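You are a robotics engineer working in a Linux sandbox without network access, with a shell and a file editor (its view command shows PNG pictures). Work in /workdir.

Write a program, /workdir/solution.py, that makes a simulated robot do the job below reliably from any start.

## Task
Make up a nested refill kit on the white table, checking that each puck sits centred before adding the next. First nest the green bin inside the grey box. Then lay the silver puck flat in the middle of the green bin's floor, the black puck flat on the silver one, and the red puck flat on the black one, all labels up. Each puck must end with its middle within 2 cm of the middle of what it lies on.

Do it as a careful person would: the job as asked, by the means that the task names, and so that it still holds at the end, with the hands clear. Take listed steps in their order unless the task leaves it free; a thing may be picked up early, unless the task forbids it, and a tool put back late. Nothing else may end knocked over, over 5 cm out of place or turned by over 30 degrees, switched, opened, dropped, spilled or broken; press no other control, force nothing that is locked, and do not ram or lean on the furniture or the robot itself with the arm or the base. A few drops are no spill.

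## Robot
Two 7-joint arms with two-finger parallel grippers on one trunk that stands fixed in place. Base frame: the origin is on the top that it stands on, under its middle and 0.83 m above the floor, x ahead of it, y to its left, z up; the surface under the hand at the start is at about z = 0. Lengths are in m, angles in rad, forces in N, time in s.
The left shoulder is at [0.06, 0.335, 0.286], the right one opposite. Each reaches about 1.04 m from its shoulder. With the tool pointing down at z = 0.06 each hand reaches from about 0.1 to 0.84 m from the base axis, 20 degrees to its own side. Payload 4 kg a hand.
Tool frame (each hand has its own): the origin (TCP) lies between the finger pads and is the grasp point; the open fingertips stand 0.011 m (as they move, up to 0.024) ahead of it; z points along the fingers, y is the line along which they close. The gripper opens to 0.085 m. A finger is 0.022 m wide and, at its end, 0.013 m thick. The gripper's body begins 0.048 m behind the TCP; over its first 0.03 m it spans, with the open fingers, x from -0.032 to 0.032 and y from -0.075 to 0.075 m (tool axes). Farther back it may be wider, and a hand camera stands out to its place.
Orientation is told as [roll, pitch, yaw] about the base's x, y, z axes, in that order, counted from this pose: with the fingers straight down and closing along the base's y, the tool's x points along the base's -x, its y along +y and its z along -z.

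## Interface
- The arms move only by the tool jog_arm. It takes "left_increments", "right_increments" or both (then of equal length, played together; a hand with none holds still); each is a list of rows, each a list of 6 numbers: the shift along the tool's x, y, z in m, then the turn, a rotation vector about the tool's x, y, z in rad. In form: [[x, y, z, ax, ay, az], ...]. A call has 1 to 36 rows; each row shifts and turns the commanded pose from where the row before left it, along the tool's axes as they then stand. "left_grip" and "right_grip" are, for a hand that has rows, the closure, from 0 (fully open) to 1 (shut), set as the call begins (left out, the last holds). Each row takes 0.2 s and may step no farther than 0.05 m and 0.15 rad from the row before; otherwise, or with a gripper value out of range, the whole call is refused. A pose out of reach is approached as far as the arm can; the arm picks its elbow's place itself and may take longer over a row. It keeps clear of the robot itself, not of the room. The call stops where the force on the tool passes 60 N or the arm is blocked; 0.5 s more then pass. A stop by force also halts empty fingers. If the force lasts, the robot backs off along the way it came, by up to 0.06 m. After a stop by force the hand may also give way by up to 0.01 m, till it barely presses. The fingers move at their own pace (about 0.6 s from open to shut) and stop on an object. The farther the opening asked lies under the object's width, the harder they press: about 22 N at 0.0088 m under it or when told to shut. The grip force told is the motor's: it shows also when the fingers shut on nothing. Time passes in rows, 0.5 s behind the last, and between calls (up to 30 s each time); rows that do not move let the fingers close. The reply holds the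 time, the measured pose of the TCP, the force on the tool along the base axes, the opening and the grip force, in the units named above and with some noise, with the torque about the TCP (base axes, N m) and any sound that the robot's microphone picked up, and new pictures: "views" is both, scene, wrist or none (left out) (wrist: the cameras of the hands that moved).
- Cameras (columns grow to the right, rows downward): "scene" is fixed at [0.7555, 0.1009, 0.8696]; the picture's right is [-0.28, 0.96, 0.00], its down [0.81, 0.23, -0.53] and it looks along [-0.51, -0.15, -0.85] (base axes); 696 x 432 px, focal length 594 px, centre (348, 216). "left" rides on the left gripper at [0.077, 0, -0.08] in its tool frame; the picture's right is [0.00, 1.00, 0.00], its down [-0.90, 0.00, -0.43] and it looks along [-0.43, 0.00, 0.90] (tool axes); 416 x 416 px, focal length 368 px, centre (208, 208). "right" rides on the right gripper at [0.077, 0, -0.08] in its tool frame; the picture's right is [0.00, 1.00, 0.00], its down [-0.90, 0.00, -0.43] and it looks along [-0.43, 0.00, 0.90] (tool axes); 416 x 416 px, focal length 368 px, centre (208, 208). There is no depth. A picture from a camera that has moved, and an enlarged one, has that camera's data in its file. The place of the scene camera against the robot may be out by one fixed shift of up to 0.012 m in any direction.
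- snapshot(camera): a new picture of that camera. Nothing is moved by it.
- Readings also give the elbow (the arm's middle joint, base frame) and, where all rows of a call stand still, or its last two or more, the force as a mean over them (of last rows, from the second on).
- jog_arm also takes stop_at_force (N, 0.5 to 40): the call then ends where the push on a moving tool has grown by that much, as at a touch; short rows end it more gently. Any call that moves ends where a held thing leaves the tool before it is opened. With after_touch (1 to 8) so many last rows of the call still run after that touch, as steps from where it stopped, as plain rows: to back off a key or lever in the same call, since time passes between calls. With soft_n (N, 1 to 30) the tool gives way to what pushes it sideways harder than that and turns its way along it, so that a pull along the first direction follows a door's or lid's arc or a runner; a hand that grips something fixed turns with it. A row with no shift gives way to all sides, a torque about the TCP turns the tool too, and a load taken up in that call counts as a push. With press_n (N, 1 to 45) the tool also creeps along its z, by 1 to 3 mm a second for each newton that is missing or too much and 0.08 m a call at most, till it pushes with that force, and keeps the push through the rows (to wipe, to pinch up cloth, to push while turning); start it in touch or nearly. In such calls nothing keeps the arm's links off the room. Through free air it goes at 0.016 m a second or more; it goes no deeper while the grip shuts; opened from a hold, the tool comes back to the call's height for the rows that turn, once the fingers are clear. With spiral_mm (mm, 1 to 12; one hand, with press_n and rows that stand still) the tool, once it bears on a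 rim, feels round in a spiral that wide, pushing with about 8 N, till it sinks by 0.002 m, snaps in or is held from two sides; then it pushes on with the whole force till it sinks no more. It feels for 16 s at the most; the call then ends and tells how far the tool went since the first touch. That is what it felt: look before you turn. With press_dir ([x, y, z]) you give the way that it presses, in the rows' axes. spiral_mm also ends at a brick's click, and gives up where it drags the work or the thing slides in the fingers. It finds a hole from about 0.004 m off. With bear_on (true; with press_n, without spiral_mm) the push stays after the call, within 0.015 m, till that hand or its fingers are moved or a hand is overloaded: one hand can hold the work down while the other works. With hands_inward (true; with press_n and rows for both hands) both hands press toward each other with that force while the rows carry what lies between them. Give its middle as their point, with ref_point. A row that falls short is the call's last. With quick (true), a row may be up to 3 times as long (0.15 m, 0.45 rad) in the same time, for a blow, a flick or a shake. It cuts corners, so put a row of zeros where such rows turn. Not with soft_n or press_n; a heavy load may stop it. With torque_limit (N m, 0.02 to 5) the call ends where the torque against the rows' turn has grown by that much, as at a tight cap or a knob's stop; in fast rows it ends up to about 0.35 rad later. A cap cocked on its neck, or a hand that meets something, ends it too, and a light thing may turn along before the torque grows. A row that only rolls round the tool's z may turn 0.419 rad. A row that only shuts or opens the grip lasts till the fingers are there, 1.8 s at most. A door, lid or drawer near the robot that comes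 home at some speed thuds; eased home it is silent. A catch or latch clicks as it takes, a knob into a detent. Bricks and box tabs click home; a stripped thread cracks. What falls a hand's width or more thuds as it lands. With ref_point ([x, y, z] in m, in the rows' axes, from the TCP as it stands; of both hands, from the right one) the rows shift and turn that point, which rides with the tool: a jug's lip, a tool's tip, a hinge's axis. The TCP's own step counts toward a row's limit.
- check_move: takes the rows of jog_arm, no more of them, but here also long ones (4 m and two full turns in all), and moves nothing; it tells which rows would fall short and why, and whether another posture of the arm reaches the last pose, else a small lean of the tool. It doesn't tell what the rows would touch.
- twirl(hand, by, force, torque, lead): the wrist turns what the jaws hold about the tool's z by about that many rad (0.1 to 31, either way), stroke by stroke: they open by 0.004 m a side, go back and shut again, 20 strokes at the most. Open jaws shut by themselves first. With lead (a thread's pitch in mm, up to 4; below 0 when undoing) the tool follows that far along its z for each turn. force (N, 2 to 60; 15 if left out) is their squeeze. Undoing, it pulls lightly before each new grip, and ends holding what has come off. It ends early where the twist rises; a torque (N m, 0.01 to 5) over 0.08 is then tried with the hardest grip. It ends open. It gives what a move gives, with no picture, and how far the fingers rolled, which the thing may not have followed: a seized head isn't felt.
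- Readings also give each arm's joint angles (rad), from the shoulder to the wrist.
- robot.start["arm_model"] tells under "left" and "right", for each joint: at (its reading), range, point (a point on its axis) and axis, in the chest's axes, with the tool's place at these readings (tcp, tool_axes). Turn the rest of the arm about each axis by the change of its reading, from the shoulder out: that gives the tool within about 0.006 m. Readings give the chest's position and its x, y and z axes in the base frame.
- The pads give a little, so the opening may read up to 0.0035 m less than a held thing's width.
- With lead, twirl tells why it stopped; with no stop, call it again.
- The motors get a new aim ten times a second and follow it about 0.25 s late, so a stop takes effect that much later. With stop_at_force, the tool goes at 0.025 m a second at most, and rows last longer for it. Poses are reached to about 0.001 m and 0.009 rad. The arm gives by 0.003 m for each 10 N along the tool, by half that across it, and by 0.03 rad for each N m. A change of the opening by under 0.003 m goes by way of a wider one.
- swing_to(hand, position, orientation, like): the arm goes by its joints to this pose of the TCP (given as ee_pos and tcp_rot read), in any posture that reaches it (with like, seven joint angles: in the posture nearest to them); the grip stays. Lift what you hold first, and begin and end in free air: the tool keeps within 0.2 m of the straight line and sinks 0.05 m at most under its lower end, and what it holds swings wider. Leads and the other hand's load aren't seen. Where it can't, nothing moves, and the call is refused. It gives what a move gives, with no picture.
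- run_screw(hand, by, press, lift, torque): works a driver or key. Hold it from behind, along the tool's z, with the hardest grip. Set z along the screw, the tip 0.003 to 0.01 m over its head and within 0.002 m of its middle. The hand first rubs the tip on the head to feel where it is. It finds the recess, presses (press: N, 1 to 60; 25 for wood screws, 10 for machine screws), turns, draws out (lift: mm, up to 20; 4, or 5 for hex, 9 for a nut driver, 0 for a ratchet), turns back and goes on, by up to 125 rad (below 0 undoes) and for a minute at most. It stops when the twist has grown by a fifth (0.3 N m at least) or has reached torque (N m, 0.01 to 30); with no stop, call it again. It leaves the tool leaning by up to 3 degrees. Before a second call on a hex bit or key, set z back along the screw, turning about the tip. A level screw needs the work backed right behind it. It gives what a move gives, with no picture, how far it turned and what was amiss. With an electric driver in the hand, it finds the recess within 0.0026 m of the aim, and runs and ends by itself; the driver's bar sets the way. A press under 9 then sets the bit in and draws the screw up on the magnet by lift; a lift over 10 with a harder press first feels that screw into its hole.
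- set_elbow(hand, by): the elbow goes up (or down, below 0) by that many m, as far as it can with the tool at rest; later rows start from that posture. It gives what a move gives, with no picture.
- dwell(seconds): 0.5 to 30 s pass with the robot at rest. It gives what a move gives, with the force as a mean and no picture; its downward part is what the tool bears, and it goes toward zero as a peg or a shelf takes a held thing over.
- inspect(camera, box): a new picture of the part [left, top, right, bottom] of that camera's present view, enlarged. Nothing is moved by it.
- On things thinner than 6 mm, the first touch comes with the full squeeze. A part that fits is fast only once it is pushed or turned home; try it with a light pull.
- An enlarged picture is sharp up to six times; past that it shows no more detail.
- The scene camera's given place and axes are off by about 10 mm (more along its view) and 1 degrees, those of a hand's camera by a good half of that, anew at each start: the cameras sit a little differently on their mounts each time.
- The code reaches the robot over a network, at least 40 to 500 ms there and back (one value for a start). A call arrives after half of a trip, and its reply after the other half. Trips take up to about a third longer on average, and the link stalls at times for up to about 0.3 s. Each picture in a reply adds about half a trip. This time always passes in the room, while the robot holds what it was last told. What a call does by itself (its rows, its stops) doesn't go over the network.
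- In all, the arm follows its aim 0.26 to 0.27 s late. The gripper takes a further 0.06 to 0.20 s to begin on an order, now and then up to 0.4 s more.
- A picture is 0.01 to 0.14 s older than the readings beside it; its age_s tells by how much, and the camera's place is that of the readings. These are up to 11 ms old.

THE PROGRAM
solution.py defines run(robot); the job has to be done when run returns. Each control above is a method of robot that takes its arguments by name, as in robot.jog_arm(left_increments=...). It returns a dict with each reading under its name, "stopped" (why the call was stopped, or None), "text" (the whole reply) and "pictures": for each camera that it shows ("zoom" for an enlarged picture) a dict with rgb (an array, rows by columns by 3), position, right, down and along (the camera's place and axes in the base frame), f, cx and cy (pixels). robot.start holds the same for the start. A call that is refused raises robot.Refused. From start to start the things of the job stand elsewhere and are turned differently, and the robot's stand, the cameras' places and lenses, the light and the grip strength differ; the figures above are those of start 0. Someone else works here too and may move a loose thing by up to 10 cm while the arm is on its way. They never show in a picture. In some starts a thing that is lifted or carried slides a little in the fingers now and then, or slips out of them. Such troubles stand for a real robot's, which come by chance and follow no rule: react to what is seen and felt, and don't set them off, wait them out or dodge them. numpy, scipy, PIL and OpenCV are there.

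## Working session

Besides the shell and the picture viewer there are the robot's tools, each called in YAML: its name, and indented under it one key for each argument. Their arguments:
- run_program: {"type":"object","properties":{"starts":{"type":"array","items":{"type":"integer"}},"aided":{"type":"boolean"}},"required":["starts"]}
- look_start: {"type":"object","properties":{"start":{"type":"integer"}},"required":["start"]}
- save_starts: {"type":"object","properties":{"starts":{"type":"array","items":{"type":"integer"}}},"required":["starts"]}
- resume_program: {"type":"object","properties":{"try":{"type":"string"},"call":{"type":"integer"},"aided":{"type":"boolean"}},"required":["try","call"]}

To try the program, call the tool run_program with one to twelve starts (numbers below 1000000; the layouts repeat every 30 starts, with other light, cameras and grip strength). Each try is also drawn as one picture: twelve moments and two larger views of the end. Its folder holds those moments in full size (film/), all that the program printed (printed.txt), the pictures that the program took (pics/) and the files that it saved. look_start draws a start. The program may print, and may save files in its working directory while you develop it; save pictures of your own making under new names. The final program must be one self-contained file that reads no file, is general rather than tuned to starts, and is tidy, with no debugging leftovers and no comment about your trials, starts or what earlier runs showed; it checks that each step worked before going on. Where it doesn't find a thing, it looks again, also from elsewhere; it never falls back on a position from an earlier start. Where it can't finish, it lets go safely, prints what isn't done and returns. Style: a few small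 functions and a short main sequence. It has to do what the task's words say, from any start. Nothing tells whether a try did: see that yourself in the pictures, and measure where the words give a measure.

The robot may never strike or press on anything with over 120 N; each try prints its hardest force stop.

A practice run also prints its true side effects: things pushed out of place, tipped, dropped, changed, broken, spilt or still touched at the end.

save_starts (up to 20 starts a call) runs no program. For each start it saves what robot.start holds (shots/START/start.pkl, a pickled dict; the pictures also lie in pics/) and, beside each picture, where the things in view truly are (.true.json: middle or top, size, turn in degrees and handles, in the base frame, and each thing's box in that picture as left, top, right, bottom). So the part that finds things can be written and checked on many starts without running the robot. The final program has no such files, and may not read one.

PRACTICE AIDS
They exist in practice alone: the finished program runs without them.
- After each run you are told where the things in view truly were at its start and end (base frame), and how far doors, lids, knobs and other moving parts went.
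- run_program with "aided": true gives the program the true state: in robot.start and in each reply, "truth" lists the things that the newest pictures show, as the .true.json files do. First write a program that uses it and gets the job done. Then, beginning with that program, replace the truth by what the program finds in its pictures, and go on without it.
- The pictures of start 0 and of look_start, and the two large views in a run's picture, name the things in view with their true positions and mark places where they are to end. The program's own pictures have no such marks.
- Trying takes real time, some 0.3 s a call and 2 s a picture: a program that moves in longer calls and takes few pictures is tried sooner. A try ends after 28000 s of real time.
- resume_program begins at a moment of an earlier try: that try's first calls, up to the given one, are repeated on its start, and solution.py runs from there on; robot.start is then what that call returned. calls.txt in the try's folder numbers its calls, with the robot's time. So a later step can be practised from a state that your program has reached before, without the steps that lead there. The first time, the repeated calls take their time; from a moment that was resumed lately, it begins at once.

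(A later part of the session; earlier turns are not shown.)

View /workdir/dev/sheet0.png

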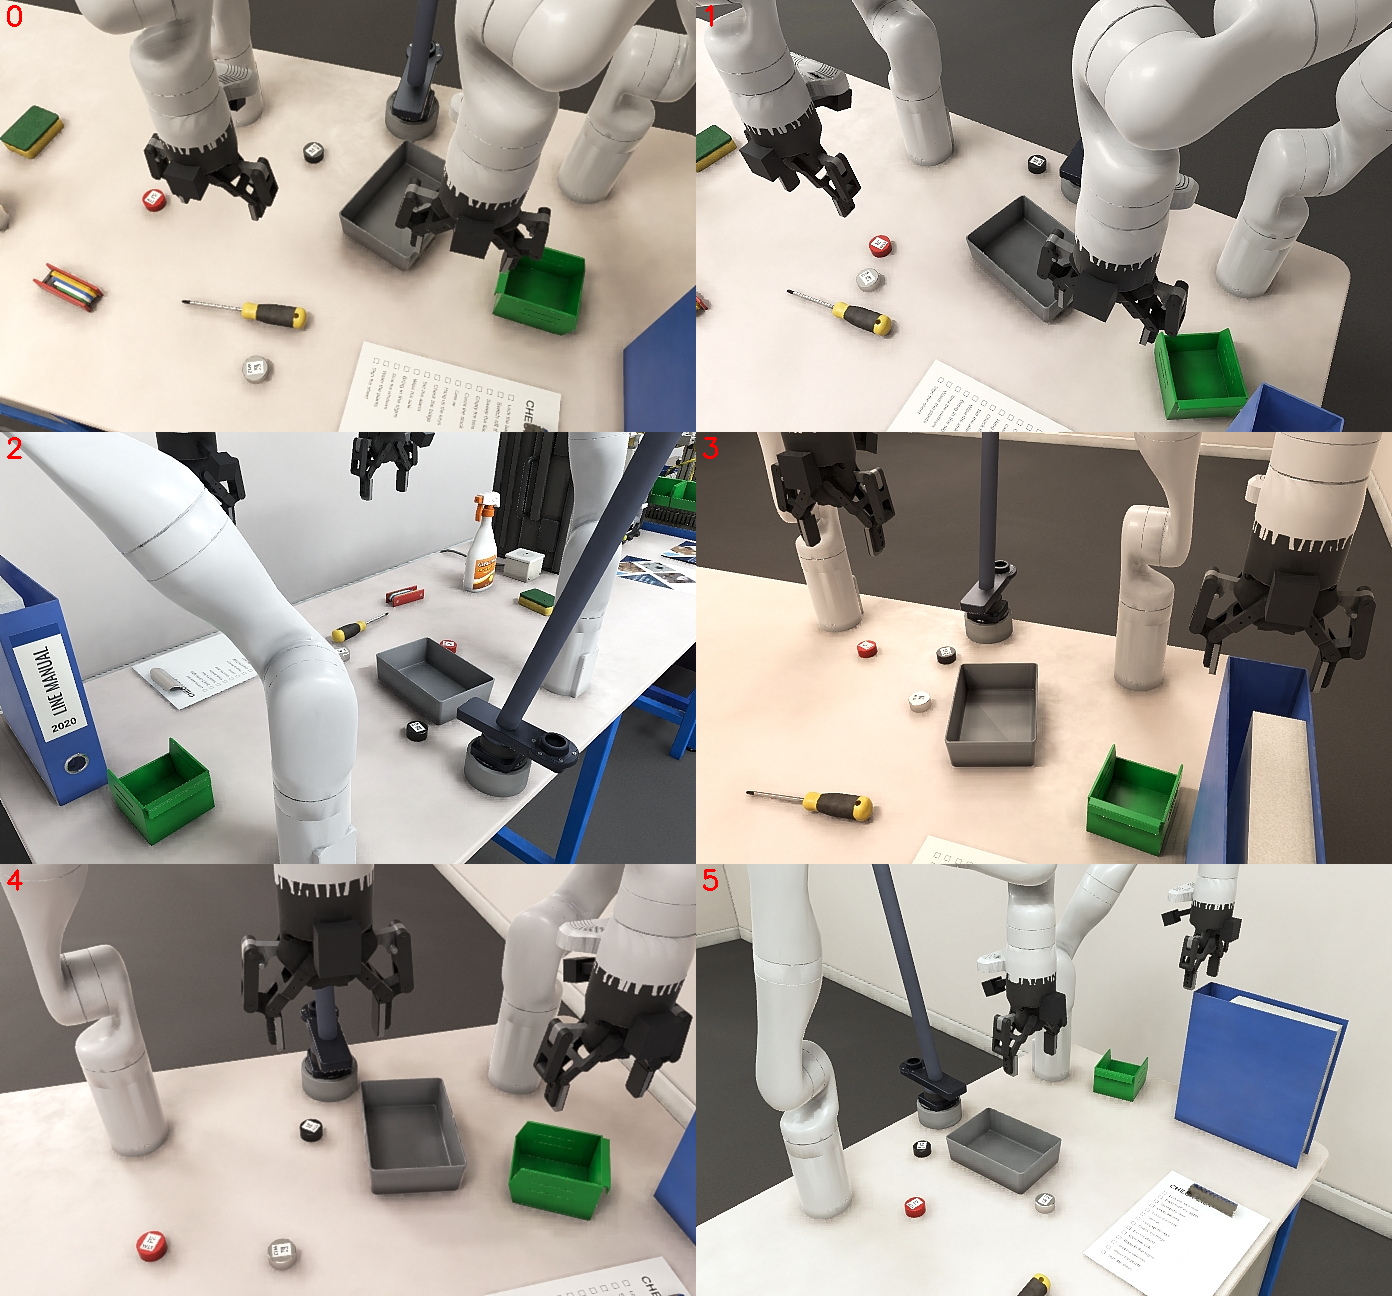

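View /workdir/dev/sheet1.png

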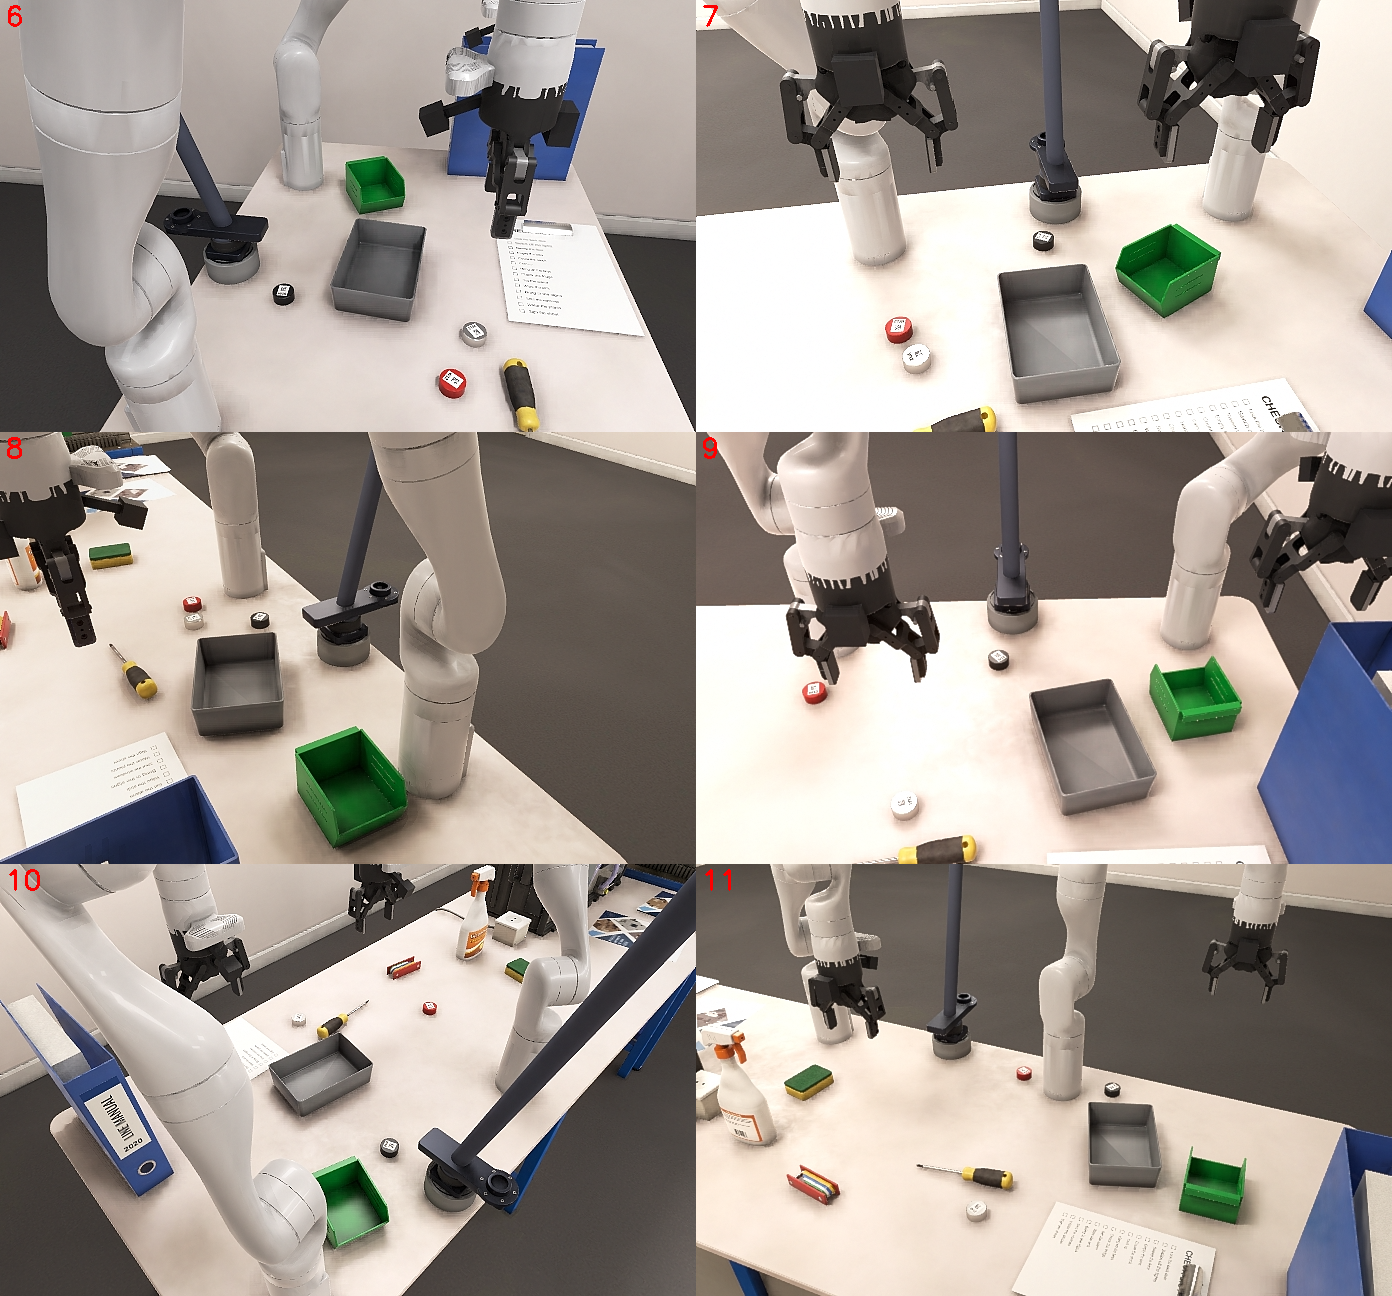

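View /workdir/dev/sheet2.png

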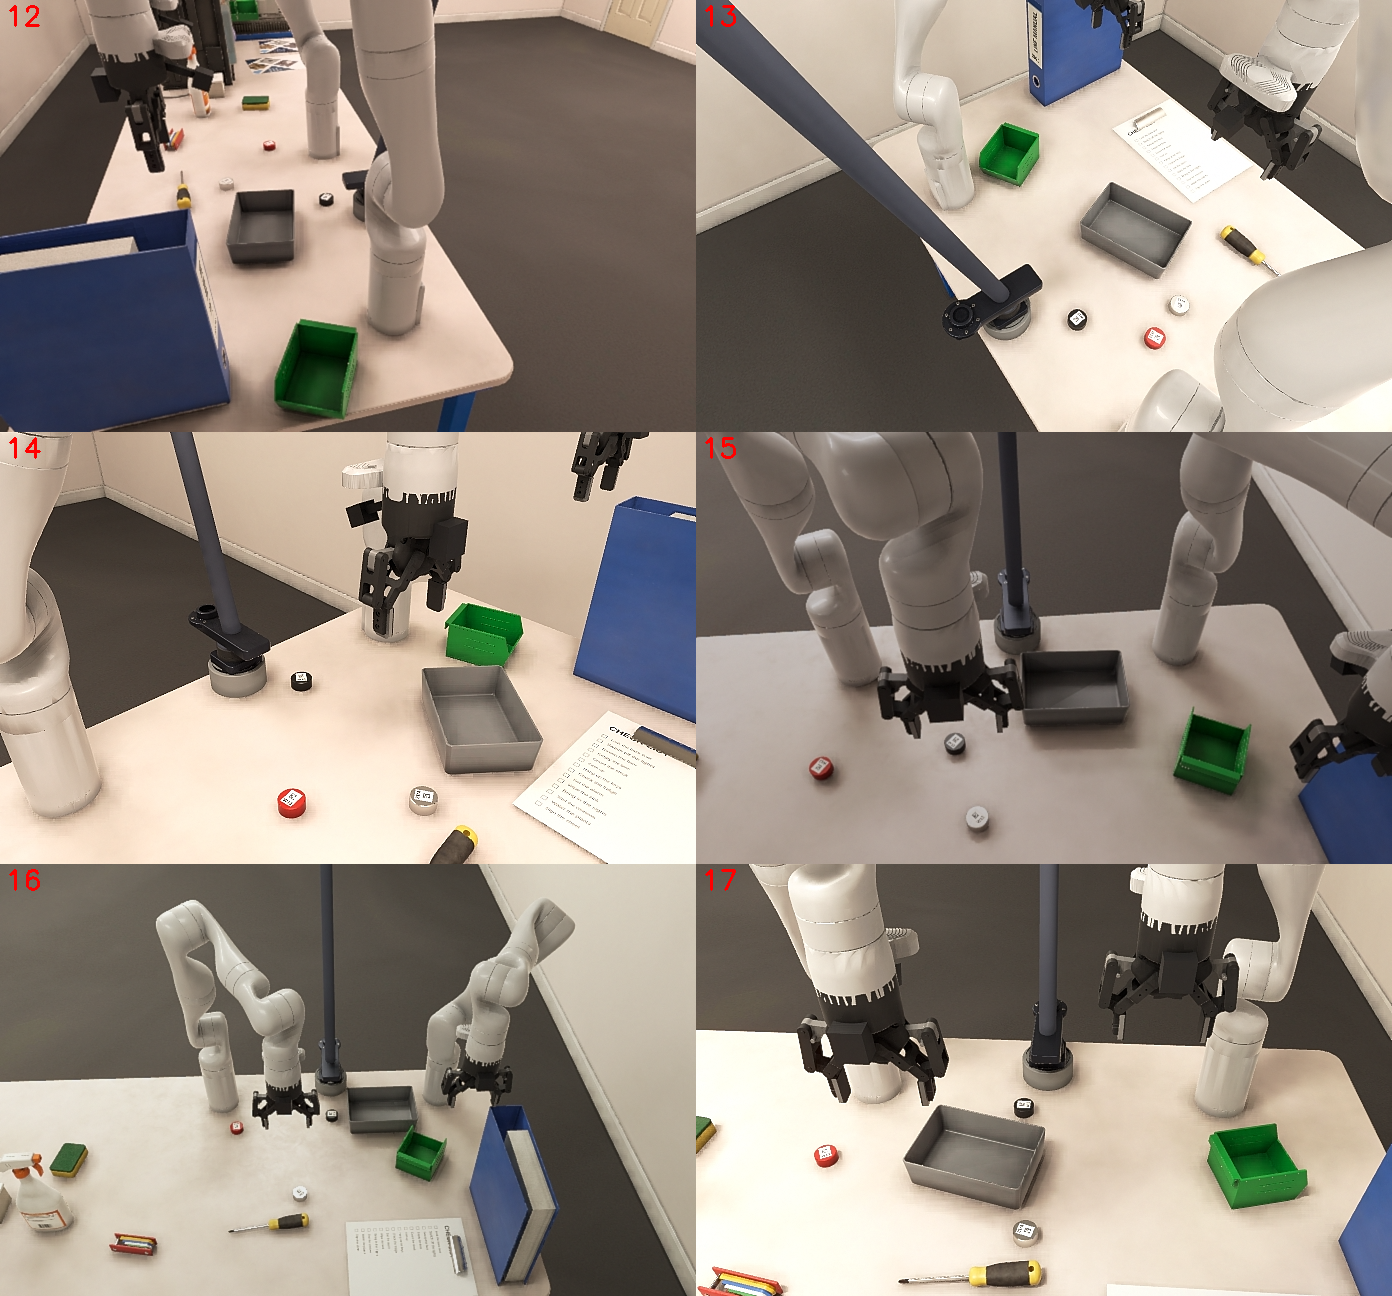

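View /workdir/dev/sheet3.png

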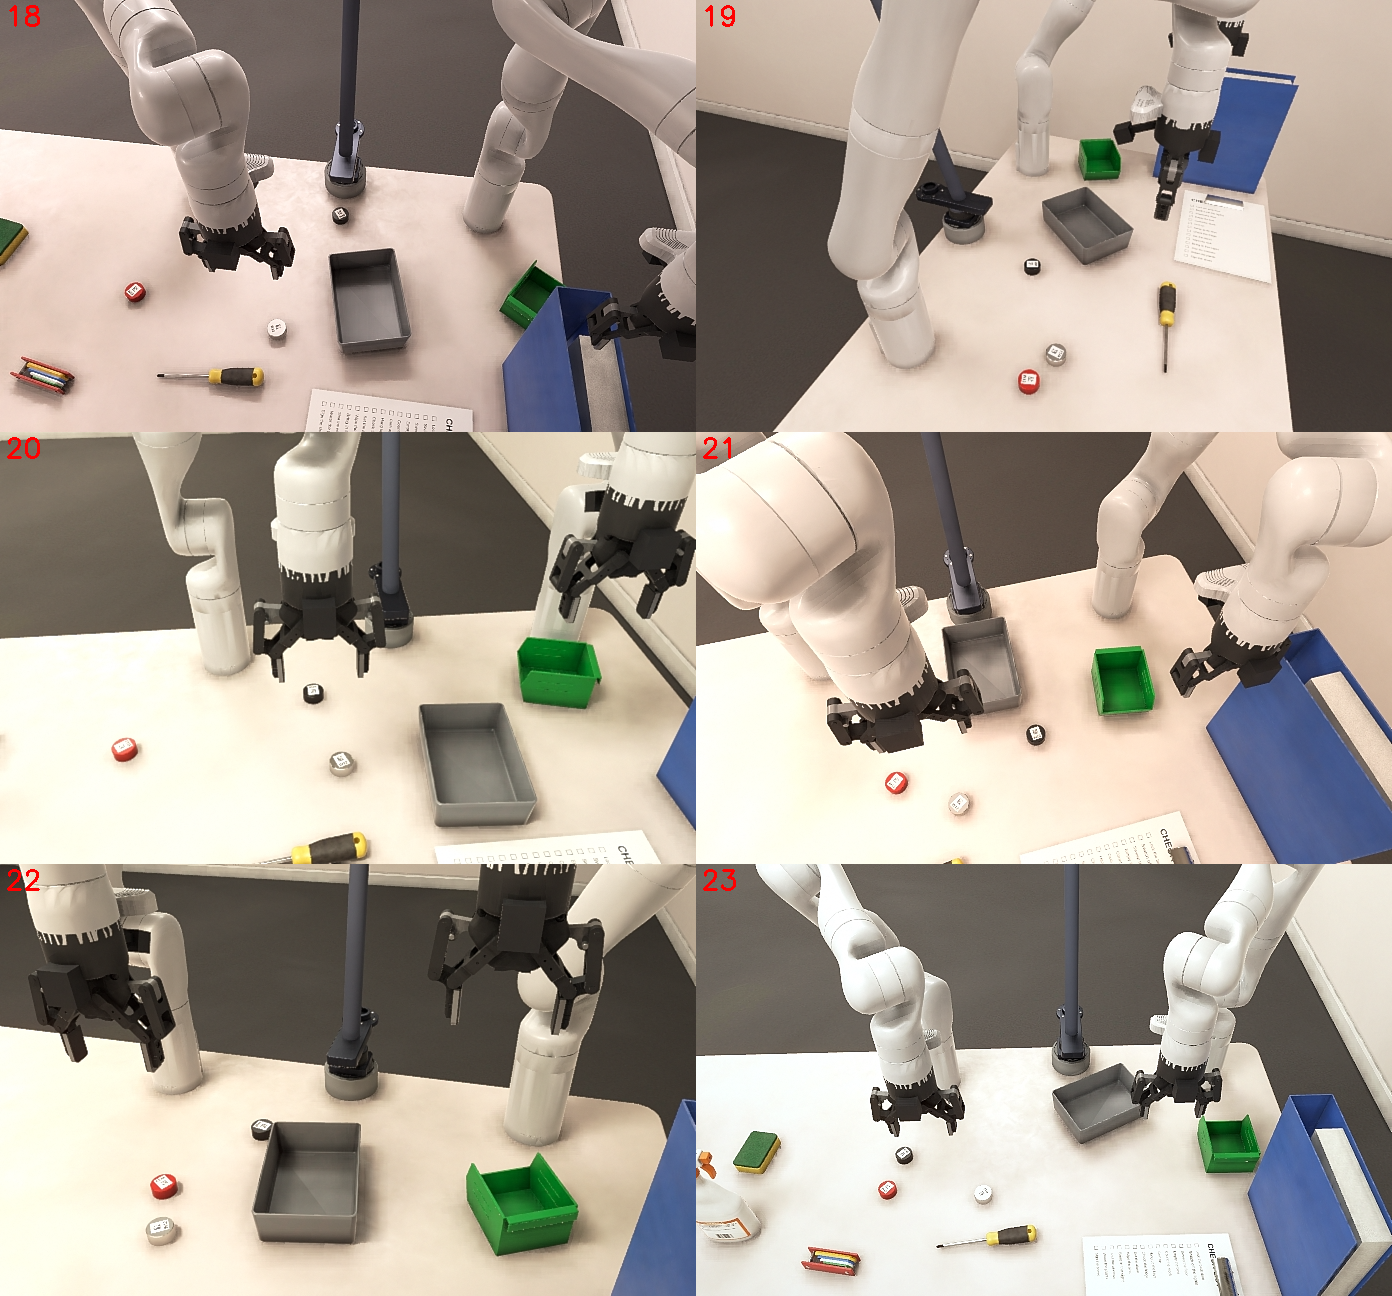

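View /workdir/dev/sheet4.png

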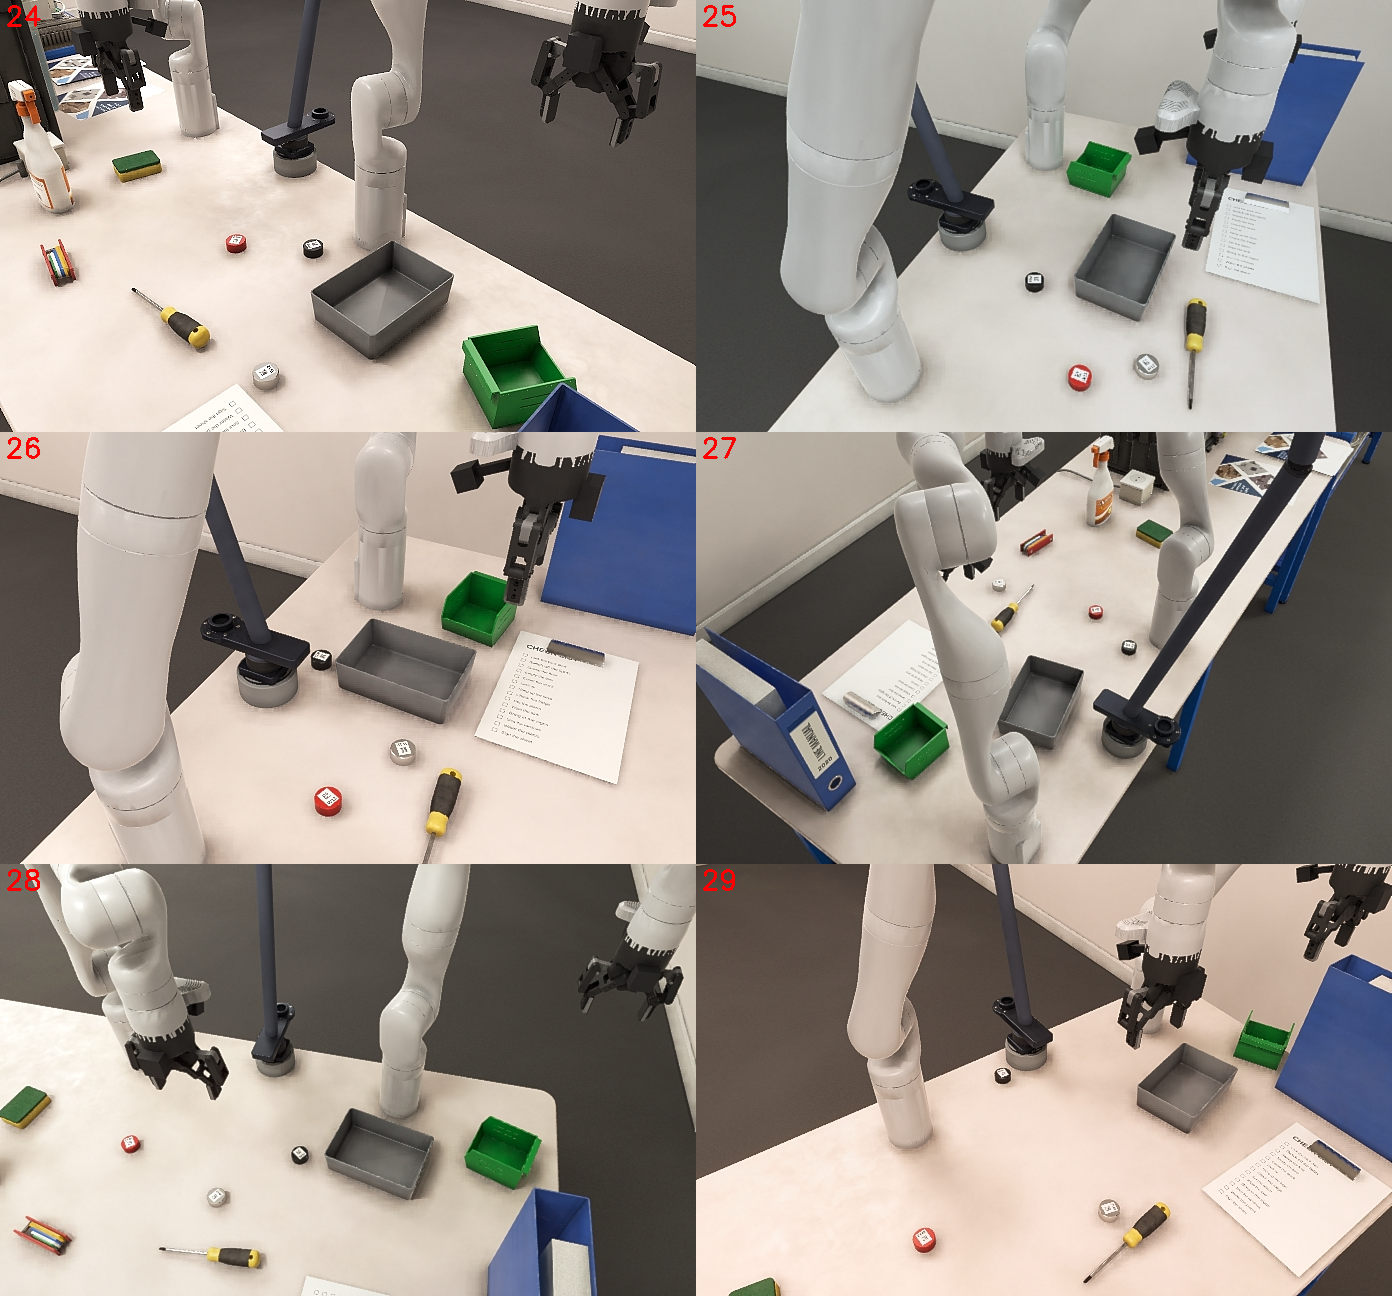

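```bash
cd /workdir; cat > dev/lib0.py <<'E'
import numpy as np, pickle, cv2
from scipy.spatial.transform import Rotation as Rot
R0=np.diag([-1.,1,-1])
class Bot:
    def __init__(s,robot):
        s.r=robot; s.last=robot.start; s.n=0
    def pose(s,h):
        return np.array(s.last[h+'_ee_pos']), Rot.from_euler('xyz',s.last[h+'_tcp_rot']).as_matrix()@R0
    def rows(s,h,p,R,step=0.045,turn=0.14):
        p0,Ra=s.pose(h); p=np.array(p,float)
        rv=Rot.from_matrix(Ra.T@R).as_rotvec()
        n=int(max(1,np.ceil(np.linalg.norm(p-p0)/step),np.ceil(np.linalg.norm(rv)/turn)))
        out=[]
        for i in range(n):
            Ri=Ra@Rot.from_rotvec(rv*i/n).as_matrix()
            out.append([*(Ri.T@(p-p0)/n).tolist(),*(rv/n).tolist()])
        return out
    def go(s,h,p,R=None,grip=None,step=0.045,**kw):
        if R is None: R=s.pose(h)[1]
        rows=s.rows(h,p,R,step)
        for i in range(0,len(rows),36):
            a={h+'_increments':rows[i:i+36]}
            if grip is not None: a[h+'_grip']=grip
            s.last=s.r.jog_arm(**a,**kw)
            if s.last['stopped']: print('STOP',s.last['stopped']); break
        q,Q=s.pose(h)
        print(h,'t',s.last['t'],'at',q,'err',np.round(q-p,4),round(float(Rot.from_matrix(Q.T@R).magnitude()),4),'q',s.last[h+'_joint angles'],'F',s.last[h+'_contact_force'],'w',s.last[h+'_width'])
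    def grip(s,h,g):
        s.last=s.r.jog_arm(**{h+'_increments':[[0]*6],h+'_grip':g})
        print('grip',g,s.last[h+'_width'],s.last[h+'_grip_force'],s.last['t'])
    def save(s,rep,name):
        d={k:v for k,v in rep.items()}
        d['state']={k:v for k,v in s.last.items() if k!='pictures'}
        pickle.dump(d,open(f'{s.n:03d}_{name}.pkl','wb')); s.n+=1
        return rep
    def snap(s,c,name=''):
        return s.save(s.r.snapshot(camera=c),name+'_'+c)
    def zoom(s,c,box,name=''):
        return s.save(s.r.inspect(camera=c,box=[int(b) for b in box]),name+'_z'+c)
def down(yaw,pitch=0,roll=0):
    return Rot.from_euler('z',yaw).as_matrix()@R0@Rot.from_euler('y',pitch).as_matrix()@Rot.from_euler('x',roll).as_matrix()
def proj(pic,P):
    d=np.array(P)-pic['position']; z=d@pic['along']
    return np.stack([pic['cx']+pic['f']*(d@pic['right'])/z,pic['cy']+pic['f']*(d@pic['down'])/z],-1)
E
cat dev/lib0.py > solution.py; cat >> solution.py <<'E'
def run(robot):
    b=Bot(robot)
    sc=robot.start['pictures']['scene']
    T={t['name']:t for t in robot.start['truth']}
    c=np.array(T['parts bin']['centre'])
    def zs(P,r,name):
        u=proj(sc,P); b.zoom('scene',[max(0,u[0]-r),max(0,u[1]-r),min(696,u[0]+r),min(432,u[1]+r)],name)
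    zs(c,65,'bin')
    zs(b.pose('right')[0]+[0,0,0.07],130,'hand')
    zs([0,0,0.06],60,'mast')
    print(b.last['text'])
    b.go('right',[0.35,-0.3,0.3],down(0))
    b.go('left',[c[0]+0.05,c[1],0.2],down(0))
    r=b.snap('left','bin'); print(r['text']); print(r.keys())
    b.go('left',[c[0]+0.03,c[1]-0.02,0.2],down(0,0.44))
    b.snap('left','bin')
    b.go('left',[c[0],c[1],0.2],down(0,0))
    b.go('left',[c[0],c[1],0.2],down(np.pi/2,0))
    b.snap('left','bin')
    r=robot.check_move(left_increments=[[0,0,0,0,0,-2.0],[0,0,0,0,0,4.5]]); print(r)
    r=robot.check_move(left_increments=[[0.2,0.1,0.1,0,0,0]]); print(r)
    b.go('left',[0.25,0.03,0.25],down(0,0))
    b.snap('left','box')
    for g in (0.3,0.5,0.6,0.8,1.0):
        b.grip('left',g)
    b.snap('left','box')
    b.grip('left',0)
    b.go('right',[0.307,-0.393,0.15],down(0))
    b.snap('right','red')
    b.go('right',[0.307,-0.393,0.06],down(0))
    b.snap('right','red')
    b.go('right',[0.307,-0.393,0.028],down(0))
    b.grip('right',1)
    b.go('right',[0.307,-0.393,0.1],down(0))
    b.snap('right','red')
    zs(b.pose('right')[0]+[0,0,0.04],80,'hand')
    b.go('right',[0.307,-0.393,0.02],down(0),stop_at_force=4)
    print(b.last['text'])
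    b.grip('right',0)
    b.go('right',[0.307,-0.393,0.2],down(0))
E
```

```text
(no output)
```

run_program:
  starts: [4]
  aided: true

```text
start 4: the program ran to its end; ended at 40 s after 34 calls; force stops 0; side effects: none; picture: runs/003_start4/film.png
truly, at the start (base frame, m): parts bin middle [0.307, 0.276, 0.036], turned 59.0 degrees; spare box top [0.182, 0.089, 0.004], turned -99.0 degrees; puck middle [0.341, -0.134, 0.01], turned -4.0 degrees; first green parts bin top [0.306, 0.276, 0.003], turned 59.0 degrees; puck middle [0.119, -0.055, 0.01], turned 139.0 degrees; puck middle [0.289, -0.303, 0.01], turned 63.0 degrees; ring binder middle [0.5, 0.45, 0.159], turned -90.0 degrees; clipboard middle [0.56, 0.215, 0.009], turned 0.0 degrees; parts box middle [0.182, 0.089, 0.03], turned -99.0 degrees; cross screwdriver middle [0.46, -0.135, 0.015], turned -84.0 degrees
truly, at the end (base frame, m): parts bin middle [0.307, 0.276, 0.036], turned 59.0 degrees; spare box top [0.182, 0.089, 0.004], turned -99.0 degrees; puck middle [0.341, -0.134, 0.01], turned -4.0 degrees; puck middle [0.119, -0.055, 0.01], turned 139.0 degrees; puck middle [0.289, -0.303, 0.01], turned 63.0 degrees; parts box middle [0.182, 0.089, 0.03], turned -99.0 degrees; hex key set middle [0.5, -0.45, 0.014], turned -100.0 degrees; cross screwdriver middle [0.46, -0.135, 0.015], turned -84.0 degrees; clipboard middle [0.56, 0.215, 0.009], turned 0.0 degrees
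 'yaw': -84.0, 'tilt': 0, 'foot_top_z': [0.0, 0.031], 'handles': [[0.454, -0.079, 0.015]]}], 'pictures': {}}
left t 14.3 at [0.2489 0.0296 0.2488] err [-0.0011 -0.0004 -0.0012] 0.002 q [0.079, 0.469, -1.307, 1.833, 0.482, 1.22, 1.607] F [0.4, -0.2, 0.3] w 0.0852
grip 0.3 0.0591 0.1 15.8
grip 0.5 0.0425 0.2 16.8
grip 0.6 0.0345 0.0 17.9
grip 0.8 0.0174 0.0 19.1
grip 1.0 0.0 32.0 20.1
grip 0 0.0852 0.0 21.8
right t 26.9 at [ 0.3086 -0.3965  0.1488] err [ 0.0016 -0.0035 -0.0012] 0.003 q [1.726, -0.665, 1.524, 2.346, 0.81, 1.011, 2.419] F [0.4, -0.3, -0.1] w 0.0849
right t 29.0 at [ 0.3066 -0.3933  0.0618] err [-0.0004 -0.0003  0.0018] 0.0028 q [2.002, -0.768, 1.93, 2.478, 1.204, 0.771, 2.114] F [0.3, -0.1, -0.4] w 0.0849
right t 30.2 at [ 0.3069 -0.393   0.0286] err [-0.0001  0.      0.0006] 0.0064 q [2.115, -0.831, 2.1, 2.499, 1.4, 0.709, 1.962] F [1.0, -0.2, -0.6] w 0.0849
grip 1 0.0 23.3 31.7
right t 32.8 at [ 0.3056 -0.3925  0.0995] err [-0.0014  0.0005 -0.0005] 0.0054 q [1.887, -0.726, 1.724, 2.436, 1.019, 0.888, 2.231] F [-0.8, 0.8, 0.7] w 0.0
STOP stopped in row 2 (right hand): the force on the tool changed by as much as was asked; the commanded pose now lies on the row's line, as far along as the tool got
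right t 37.2 at [ 0.3083 -0.3919  0.0239] err [0.0013 0.0011 0.0039] 0.0054 q [2.094, -0.88, 2.065, 2.499, 1.436, 0.749, 1.929] F [-0.4, 0.5, 0.7] w 0.0
t: 37.2
left_ee_pos: [0.2488, 0.0301, 0.2487]
left_tcp_rot: [0.0, 0.002, 0.002]
left_contact_force: [0.4, 0.0, 0.4]
left_wrist_torque: [0.0, -0.01, 0.0]
left_width: 0.0852
left_grip_force: 0.1
left_joint angles: [0.075, 0.468, -1.309, 1.834, 0.48, 1.218, 1.607]
left_elbow: [0.2446, 0.3243, 0.6632]
right_ee_pos: [0.3083, -0.3919, 0.0239]
right_tcp_rot: [0.005, 0.002, 0.0]
right_contact_force: [-0.4, 0.5, 0.7]
right_wrist_torque: [-0.02, 0.02, 0.01]
right_width: 0.0
right_grip_force: 23.6
right_joint angles: [2.094, -0.88, 2.065, 2.499, 1.436, 0.749, 1.929]
right_elbow: [0.2307, -0.6039, 0.5604]
right joints allow a turn about the tool's z of: [6.283, -1.222]
chest position: [0.0001, -0.0001, 0.2858]
chest axes: [[1.0, 0.0, 0.0], [0.0, 1.0, 0.0], [0.0, 0.0, 1.0]]
stopped in row 2 (right hand): the force on the tool changed by as much as was asked; the commanded pose now lies on the row's line, as far along as the tool got
grip 0 0.0853 0.1 38.6
right t 40.1 at [ 0.3053 -0.394   0.1997] err [-0.0017 -0.001  -0.0003] 0.0088 q [1.632, -0.696, 1.269, 2.26, 0.717, 1.223, 2.41] F [-0.1, -0.4, -0.4] w 0.0853
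```

```bash
cd /workdir; ls runs runs/003_start4 runs/003_start4/pics; cut -c1-900 runs/003_start4/printed.txt | head -60; cat runs/003_start4/calls.txt | cut -c1-150 | head -20
```

```text
runs:
003_start4

runs/003_start4:
000_bin_zscene.pkl
001_hand_zscene.pkl
002_mast_zscene.pkl
003_bin_left.pkl
004_bin_left.pkl
005_bin_left.pkl
006_box_left.pkl
007_box_left.pkl
008_red_right.pkl
009_red_right.pkl
010_red_right.pkl
011_hand_zscene.pkl
calls.txt
film
film.png
pics
printed.txt
solution.py

runs/003_start4/pics:
000_left.json
000_left.png
000_right.json
000_right.png
000_scene.json
000_scene.png
001_zoom.json
001_zoom.png
002_zoom.json
002_zoom.png
003_zoom.json
003_zoom.png
006_left.json
006_left.png
009_left.json
009_left.png
012_left.json
012_left.png
017_left.json
017_left.png
024_left.json
024_left.png
028_right.json
028_right.png
030_right.json
030_right.png
035_right.json
035_right.png
036_zoom.json
036_zoom.png
t: 0.0
left_ee_pos: [0.4107, 0.2066, 0.2854]
left_tcp_rot: [0.0, 0.0, 0.0]
left_contact_force: [-0.2, 0.4, 0.3]
left_wrist_torque: [0.0, 0.02, 0.01]
left_width: 0.0852
left_grip_force: 0.1
left_joint angles: [-0.555, 0.438, -1.271, 1.703, 0.431, 1.323, 2.344]
left_elbow: [0.2021, 0.4284, 0.667]
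right_ee_pos: [0.3699, -0.0665, 0.3812]
right_tcp_rot: [0.0, -0.002, 0.0]
right_contact_force: [0.0, 0.1, -0.2]
right_wrist_torque: [-0.01, 0.0, 0.03]
right_width: 0.0849
right_grip_force: 0.0
right_joint angles: [0.29, 0.269, -0.569, 1.353, 0.143, 1.562, 2.3]
right_elbow: [0.1644, -0.3055, 0.6952]
chest position: [0.0001, -0.0001, 0.2858]
chest axes: [[1.0, -0.0002, 0.0], [0.0002, 1.0, 0.0], [0.0, 0.0, 1.0]]
right t 3.3 at [ 0.349  -0.298   0.3014] err [-0.001   0.002   0.0014] 0.002 q [-0.202, -0.014, -0.302, 1.894, -0.003, 1.26, 3.044] F [-0.1, 0.0, 0.2] w 0.0849
left t 4.5 at [0.3583 0.2753 0.1975] err [ 0.0013 -0.0007 -0.0025] 0.0028 q [-0.833, 0.417, -1.314, 2.08, 0.482, 1.004, 2.41] F [0.4, 0.0, 0.3] w 0.0852
taken
dict_keys(['stopped', 'text', 'taken', 'truth', 'pictures'])
left t 6.2 at [0.3361 0.2559 0.202 ] err [-0.0009 -0.0001  0.002 ] 0.0022 q [-0.538, 0.695, -1.145, 1.794, 0.374, 1.44, 2.388] F [0.5, 0.7, -0.8] w 0.0852
left t 7.8 at [0.3069 0.2781 0.2003] err [-0.0001  0.0021  0.0003] 0.0073 q [-1.066, 0.302, -1.51, 2.201, 0.377, 0.96, 2.478] F [0.2, 0.5, 0.1] w 0.0852
left t 10.8 at [0.3069 0.2739 0.2008] err [-0.0001 -0.0021  0.0008] 0.0072 q [-0.826, 0.089, -1.084, 2.204, 0.094, 0.897, 1.25] F [0.4, 0.0, -0.5] w 0.0852
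{'stopped': None, 'text': 'every row is in reach', 'every row is in reach': '', 'truth': [{'name': 'parts bin', 'centre': [0.307, 0.276, 0.036], 'size': [0.13, 0.103, 0.072], 'yaw': 59.0, 'tilt': 0, 'foot_top_z': [0.0, 0.072]}, {'name': 'spare box', 'top': [0.182, 0.089, 0.004], 'size': [0.126, 0.186], 'yaw': -99.0}, {'name': 'puck', 'centre': [0.341, -0.134, 0.01], 'size': [0.038, 0.038, 0.019], 'yaw': -4.0, 'tilt': 0, 'foot_top_z': [0.0, 0.019]}, {'name': 'first green parts bin', 'top': [0.306, 0.276, 0.003], 'size': [0.092, 0.092], 'yaw': 59.0}, {'name': 'puck', 'centre': [0.119, -0.055, 0.01], 'size': [0.038, 0.038, 0.019], 'yaw': 139.0, 'tilt': 0, 'foot_top_z': [0.0, 0.019]}, {'name': 'puck', 'centre': [0.289, -0.303, 0.01], 'size': [0.038, 0.038, 0.019], 'yaw': 63.0, 'tilt': 0, 'foot_top_z': [0.0, 0.019]}, {'name': 'ring binder', 'centre': [0.5, 0.45, 0.159], 'size': [0.078, 0.285,
{'stopped': None, 'text': 'every row is in reach', 'every row is in reach': '', 'truth': [{'name': 'parts bin', 'centre': [0.307, 0.276, 0.036], 'size': [0.13, 0.103, 0.072], 'yaw': 59.0, 'tilt': 0, 'foot_top_z': [0.0, 0.072]}, {'name': 'spare box', 'top': [0.182, 0.089, 0.004], 'size': [0.126, 0.186], 'yaw': -99.0}, {'name': 'puck', 'centre': [0.341, -0.134, 0.01], 'size': [0.038, 0.038, 0.019], 'yaw': -4.0, 'tilt': 0, 'foot_top_z': [0.0, 0.019]}, {'name': 'first green parts bin', 'top': [0.306, 0.276, 0.003], 'size': [0.092, 0.092], 'yaw': 59.0}, {'name': 'puck', 'centre': [0.119, -0.055, 0.01], 'size': [0.038, 0.038, 0.019], 'yaw': 139.0, 'tilt': 0, 'foot_top_z': [0.0, 0.019]}, {'name': 'puck', 'centre': [0.289, -0.303, 0.01], 'size': [0.038, 0.038, 0.019], 'yaw': 63.0, 'tilt': 0, 'foot_top_z': [0.0, 0.019]}, {'name': 'ring binder', 'centre': [0.5, 0.45, 0.159], 'size': [0.078, 0.285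,
left t 14.3 at [0.2489 0.0296 0.2488] err [-0.0011 -0.0004 -0.0012] 0.002 q [0.079, 0.469, -1.307, 1.833, 0.482, 1.22, 1.607] F [0.4, -0.2, 0.3] w 0.0852
grip 0.3 0.0591 0.1 15.8
grip 0.5 0.0425 0.2 16.8
grip 0.6 0.0345 0.0 17.9
grip 0.8 0.0174 0.0 19.1
grip 1.0 0.0 32.0 20.1
grip 0 0.0852 0.0 21.8
right t 26.9 at [ 0.3086 -0.3965  0.1488] err [ 0.0016 -0.0035 -0.0012] 0.003 q [1.726, -0.665, 1.524, 2.346, 0.81, 1.011, 2.419] F [0.4, -0.3, -0.1] w 0.0849
right t 29.0 at [ 0.3066 -0.3933  0.0618] err [-0.0004 -0.0003  0.0018] 0.0028 q [2.002, -0.768, 1.93, 2.478, 1.204, 0.771, 2.114] F [0.3, -0.1, -0.4] w 0.0849
right t 30.2 at [ 0.3069 -0.393   0.0286] err [-0.0001  0.      0.0006] 0.0064 q [2.115, -0.831, 2.1, 2.499, 1.4, 0.709, 1.962] F [1.0, -0.2, -0.6] w 0.0849
grip 1 0.0 23.3 31.7
right t 32.8 at [ 0.3056 -0.3925  0.0995] err [-0.0014  0.0005 -0.0005] 0.0054 q [1.887, -0.726, 1.724, 2.436, 1.019, 0.888, 2.231] F [-0.8, 0.8, 0.7] w 0.0
STOP stopped in row 2 (right hand): the force on the tool changed by as much as was asked; the commanded pose now lies on the row's line, as far along as the tool got
right t 37.2 at [ 0.3083 -0.3919  0.0239] err [0.0013 0.0011 0.0039] 0.0054 q [2.094, -0.88, 2.065, 2.499, 1.436, 0.749, 1.929] F [-0.4, 0.5, 0.7] w 0.0
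t: 37.2
left_ee_pos: [0.2488, 0.0301, 0.2487]
left_tcp_rot: [0.0, 0.002, 0.002]
left_contact_force: [0.4, 0.0, 0.4]
left_wrist_torque: [0.0, -0.01, 0.0]
left_width: 0.0852
left_grip_force: 0.1
left_joint angles: [0.075, 0.468, -1.309, 1.834, 0.48, 1.218, 1.607]
left_elbow: [0.2446, 0.3243, 0.6632]
right_ee_pos: [0.3083, -0.3919, 0.0239]
right_tcp_rot: [0.005, 0.002, 0.0]
right_contact_force: [-0.4, 0.5, 0.7]
right_wrist_torque: [-0.02, 0.02, 0.01]
right_width: 0.0
right_grip_force: 23.6
right_joint angles: [2.094, -0.88, 2.065, 2.499, 1.436, 0.749, 1.929]
right_elbow: [0.2307, -0.6039, 0.5604]
right joints allow a turn about the tool's z of: [6.283, -1.222]
1 0.1 s inspect
2 0.3 s inspect
3 0.6 s inspect
4 3.3 s jog_arm
5 4.5 s jog_arm
6 4.6 s snapshot
7 6.2 s jog_arm
8 6.3 s snapshot
9 7.8 s jog_arm
10 10.8 s jog_arm
11 11.0 s snapshot
12 11.2 s check_move
13 11.3 s check_move
14 14.3 s jog_arm
15 14.4 s snapshot
16 15.8 s jog_arm
17 16.8 s jog_arm
18 17.9 s jog_arm
19 19.1 s jog_arm
20 20.1 s jog_arm
```

```bash
cd /workdir; cat > dev/mont.py <<'E'
import sys,numpy as np
from PIL import Image, ImageDraw
def mont(files,out,cols=3,size=460):
    rows=(len(files)+cols-1)//cols
    M=Image.new('RGB',(cols*size,rows*size))
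    for i,f in enumerate(files):
        im=Image.open(f).convert('RGB') if isinstance(f,str) else Image.fromarray(f)
        k=size/max(im.size); im=im.resize((int(im.size[0]*k),int(im.size[1]*k)),Image.LANCZOS)
        if isinstance(f,str): ImageDraw.Draw(im).text((3,3),f.split('/')[-1],fill=(255,0,255))
        M.paste(im,((i%cols)*size,(i//cols)*size))
    M.save(out)
if __name__=='__main__':
    mont(sys.argv[4:],sys.argv[1],int(sys.argv[2]),int(sys.argv[3]))
E
cd runs/003_start4/pics; python3 -c "
from PIL import Image
import glob
for f in sorted(glob.glob('*zoom.png')): print(f,Image.open(f).size,open(f[:-3]+'json').read())"; python3 /workdir/dev/mont.py /workdir/dev/m.png 3 480 001_zoom.png 002_zoom.png 003_zoom.png 006_left.png 009_left.png 012_left.png 017_left.png 024_left.png 028_right.png
```

```text
001_zoom.png (696, 432) {"position": [0.8244, -0.1633, 0.6852], "right": [0.2286, 0.9735, 0.0], "down": [0.6202, -0.1456, -0.7708], "along": [-0.7504, 0.1762, -0.6371], "f": 1972.1, "cx": -343.2, "cy": -39.9, "age_s": 0.105}
002_zoom.png (696, 432) {"position": [0.8244, -0.1633, 0.6852], "right": [0.2286, 0.9735, 0.0], "down": [0.6202, -0.1456, -0.7708], "along": [-0.7504, 0.1762, -0.6371], "f": 1220.8, "cx": 372.7, "cy": 444.3, "age_s": 0.105}
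003_zoom.png (696, 432) {"position": [0.8244, -0.1633, 0.6852], "right": [0.2286, 0.9735, 0.0], "down": [0.6202, -0.1456, -0.7708], "along": [-0.7504, 0.1762, -0.6371], "f": 2136.4, "cx": 409.2, "cy": 327.6, "age_s": 0.092}
036_zoom.png (696, 432) {"position": [0.8244, -0.1633, 0.6852], "right": [0.2286, 0.9735, 0.0], "down": [0.6202, -0.1456, -0.7708], "along": [-0.7504, 0.1762, -0.6371], "f": 1602.3, "cx": 939.6, "cy": -86.4, "age_s": 0.076}
```

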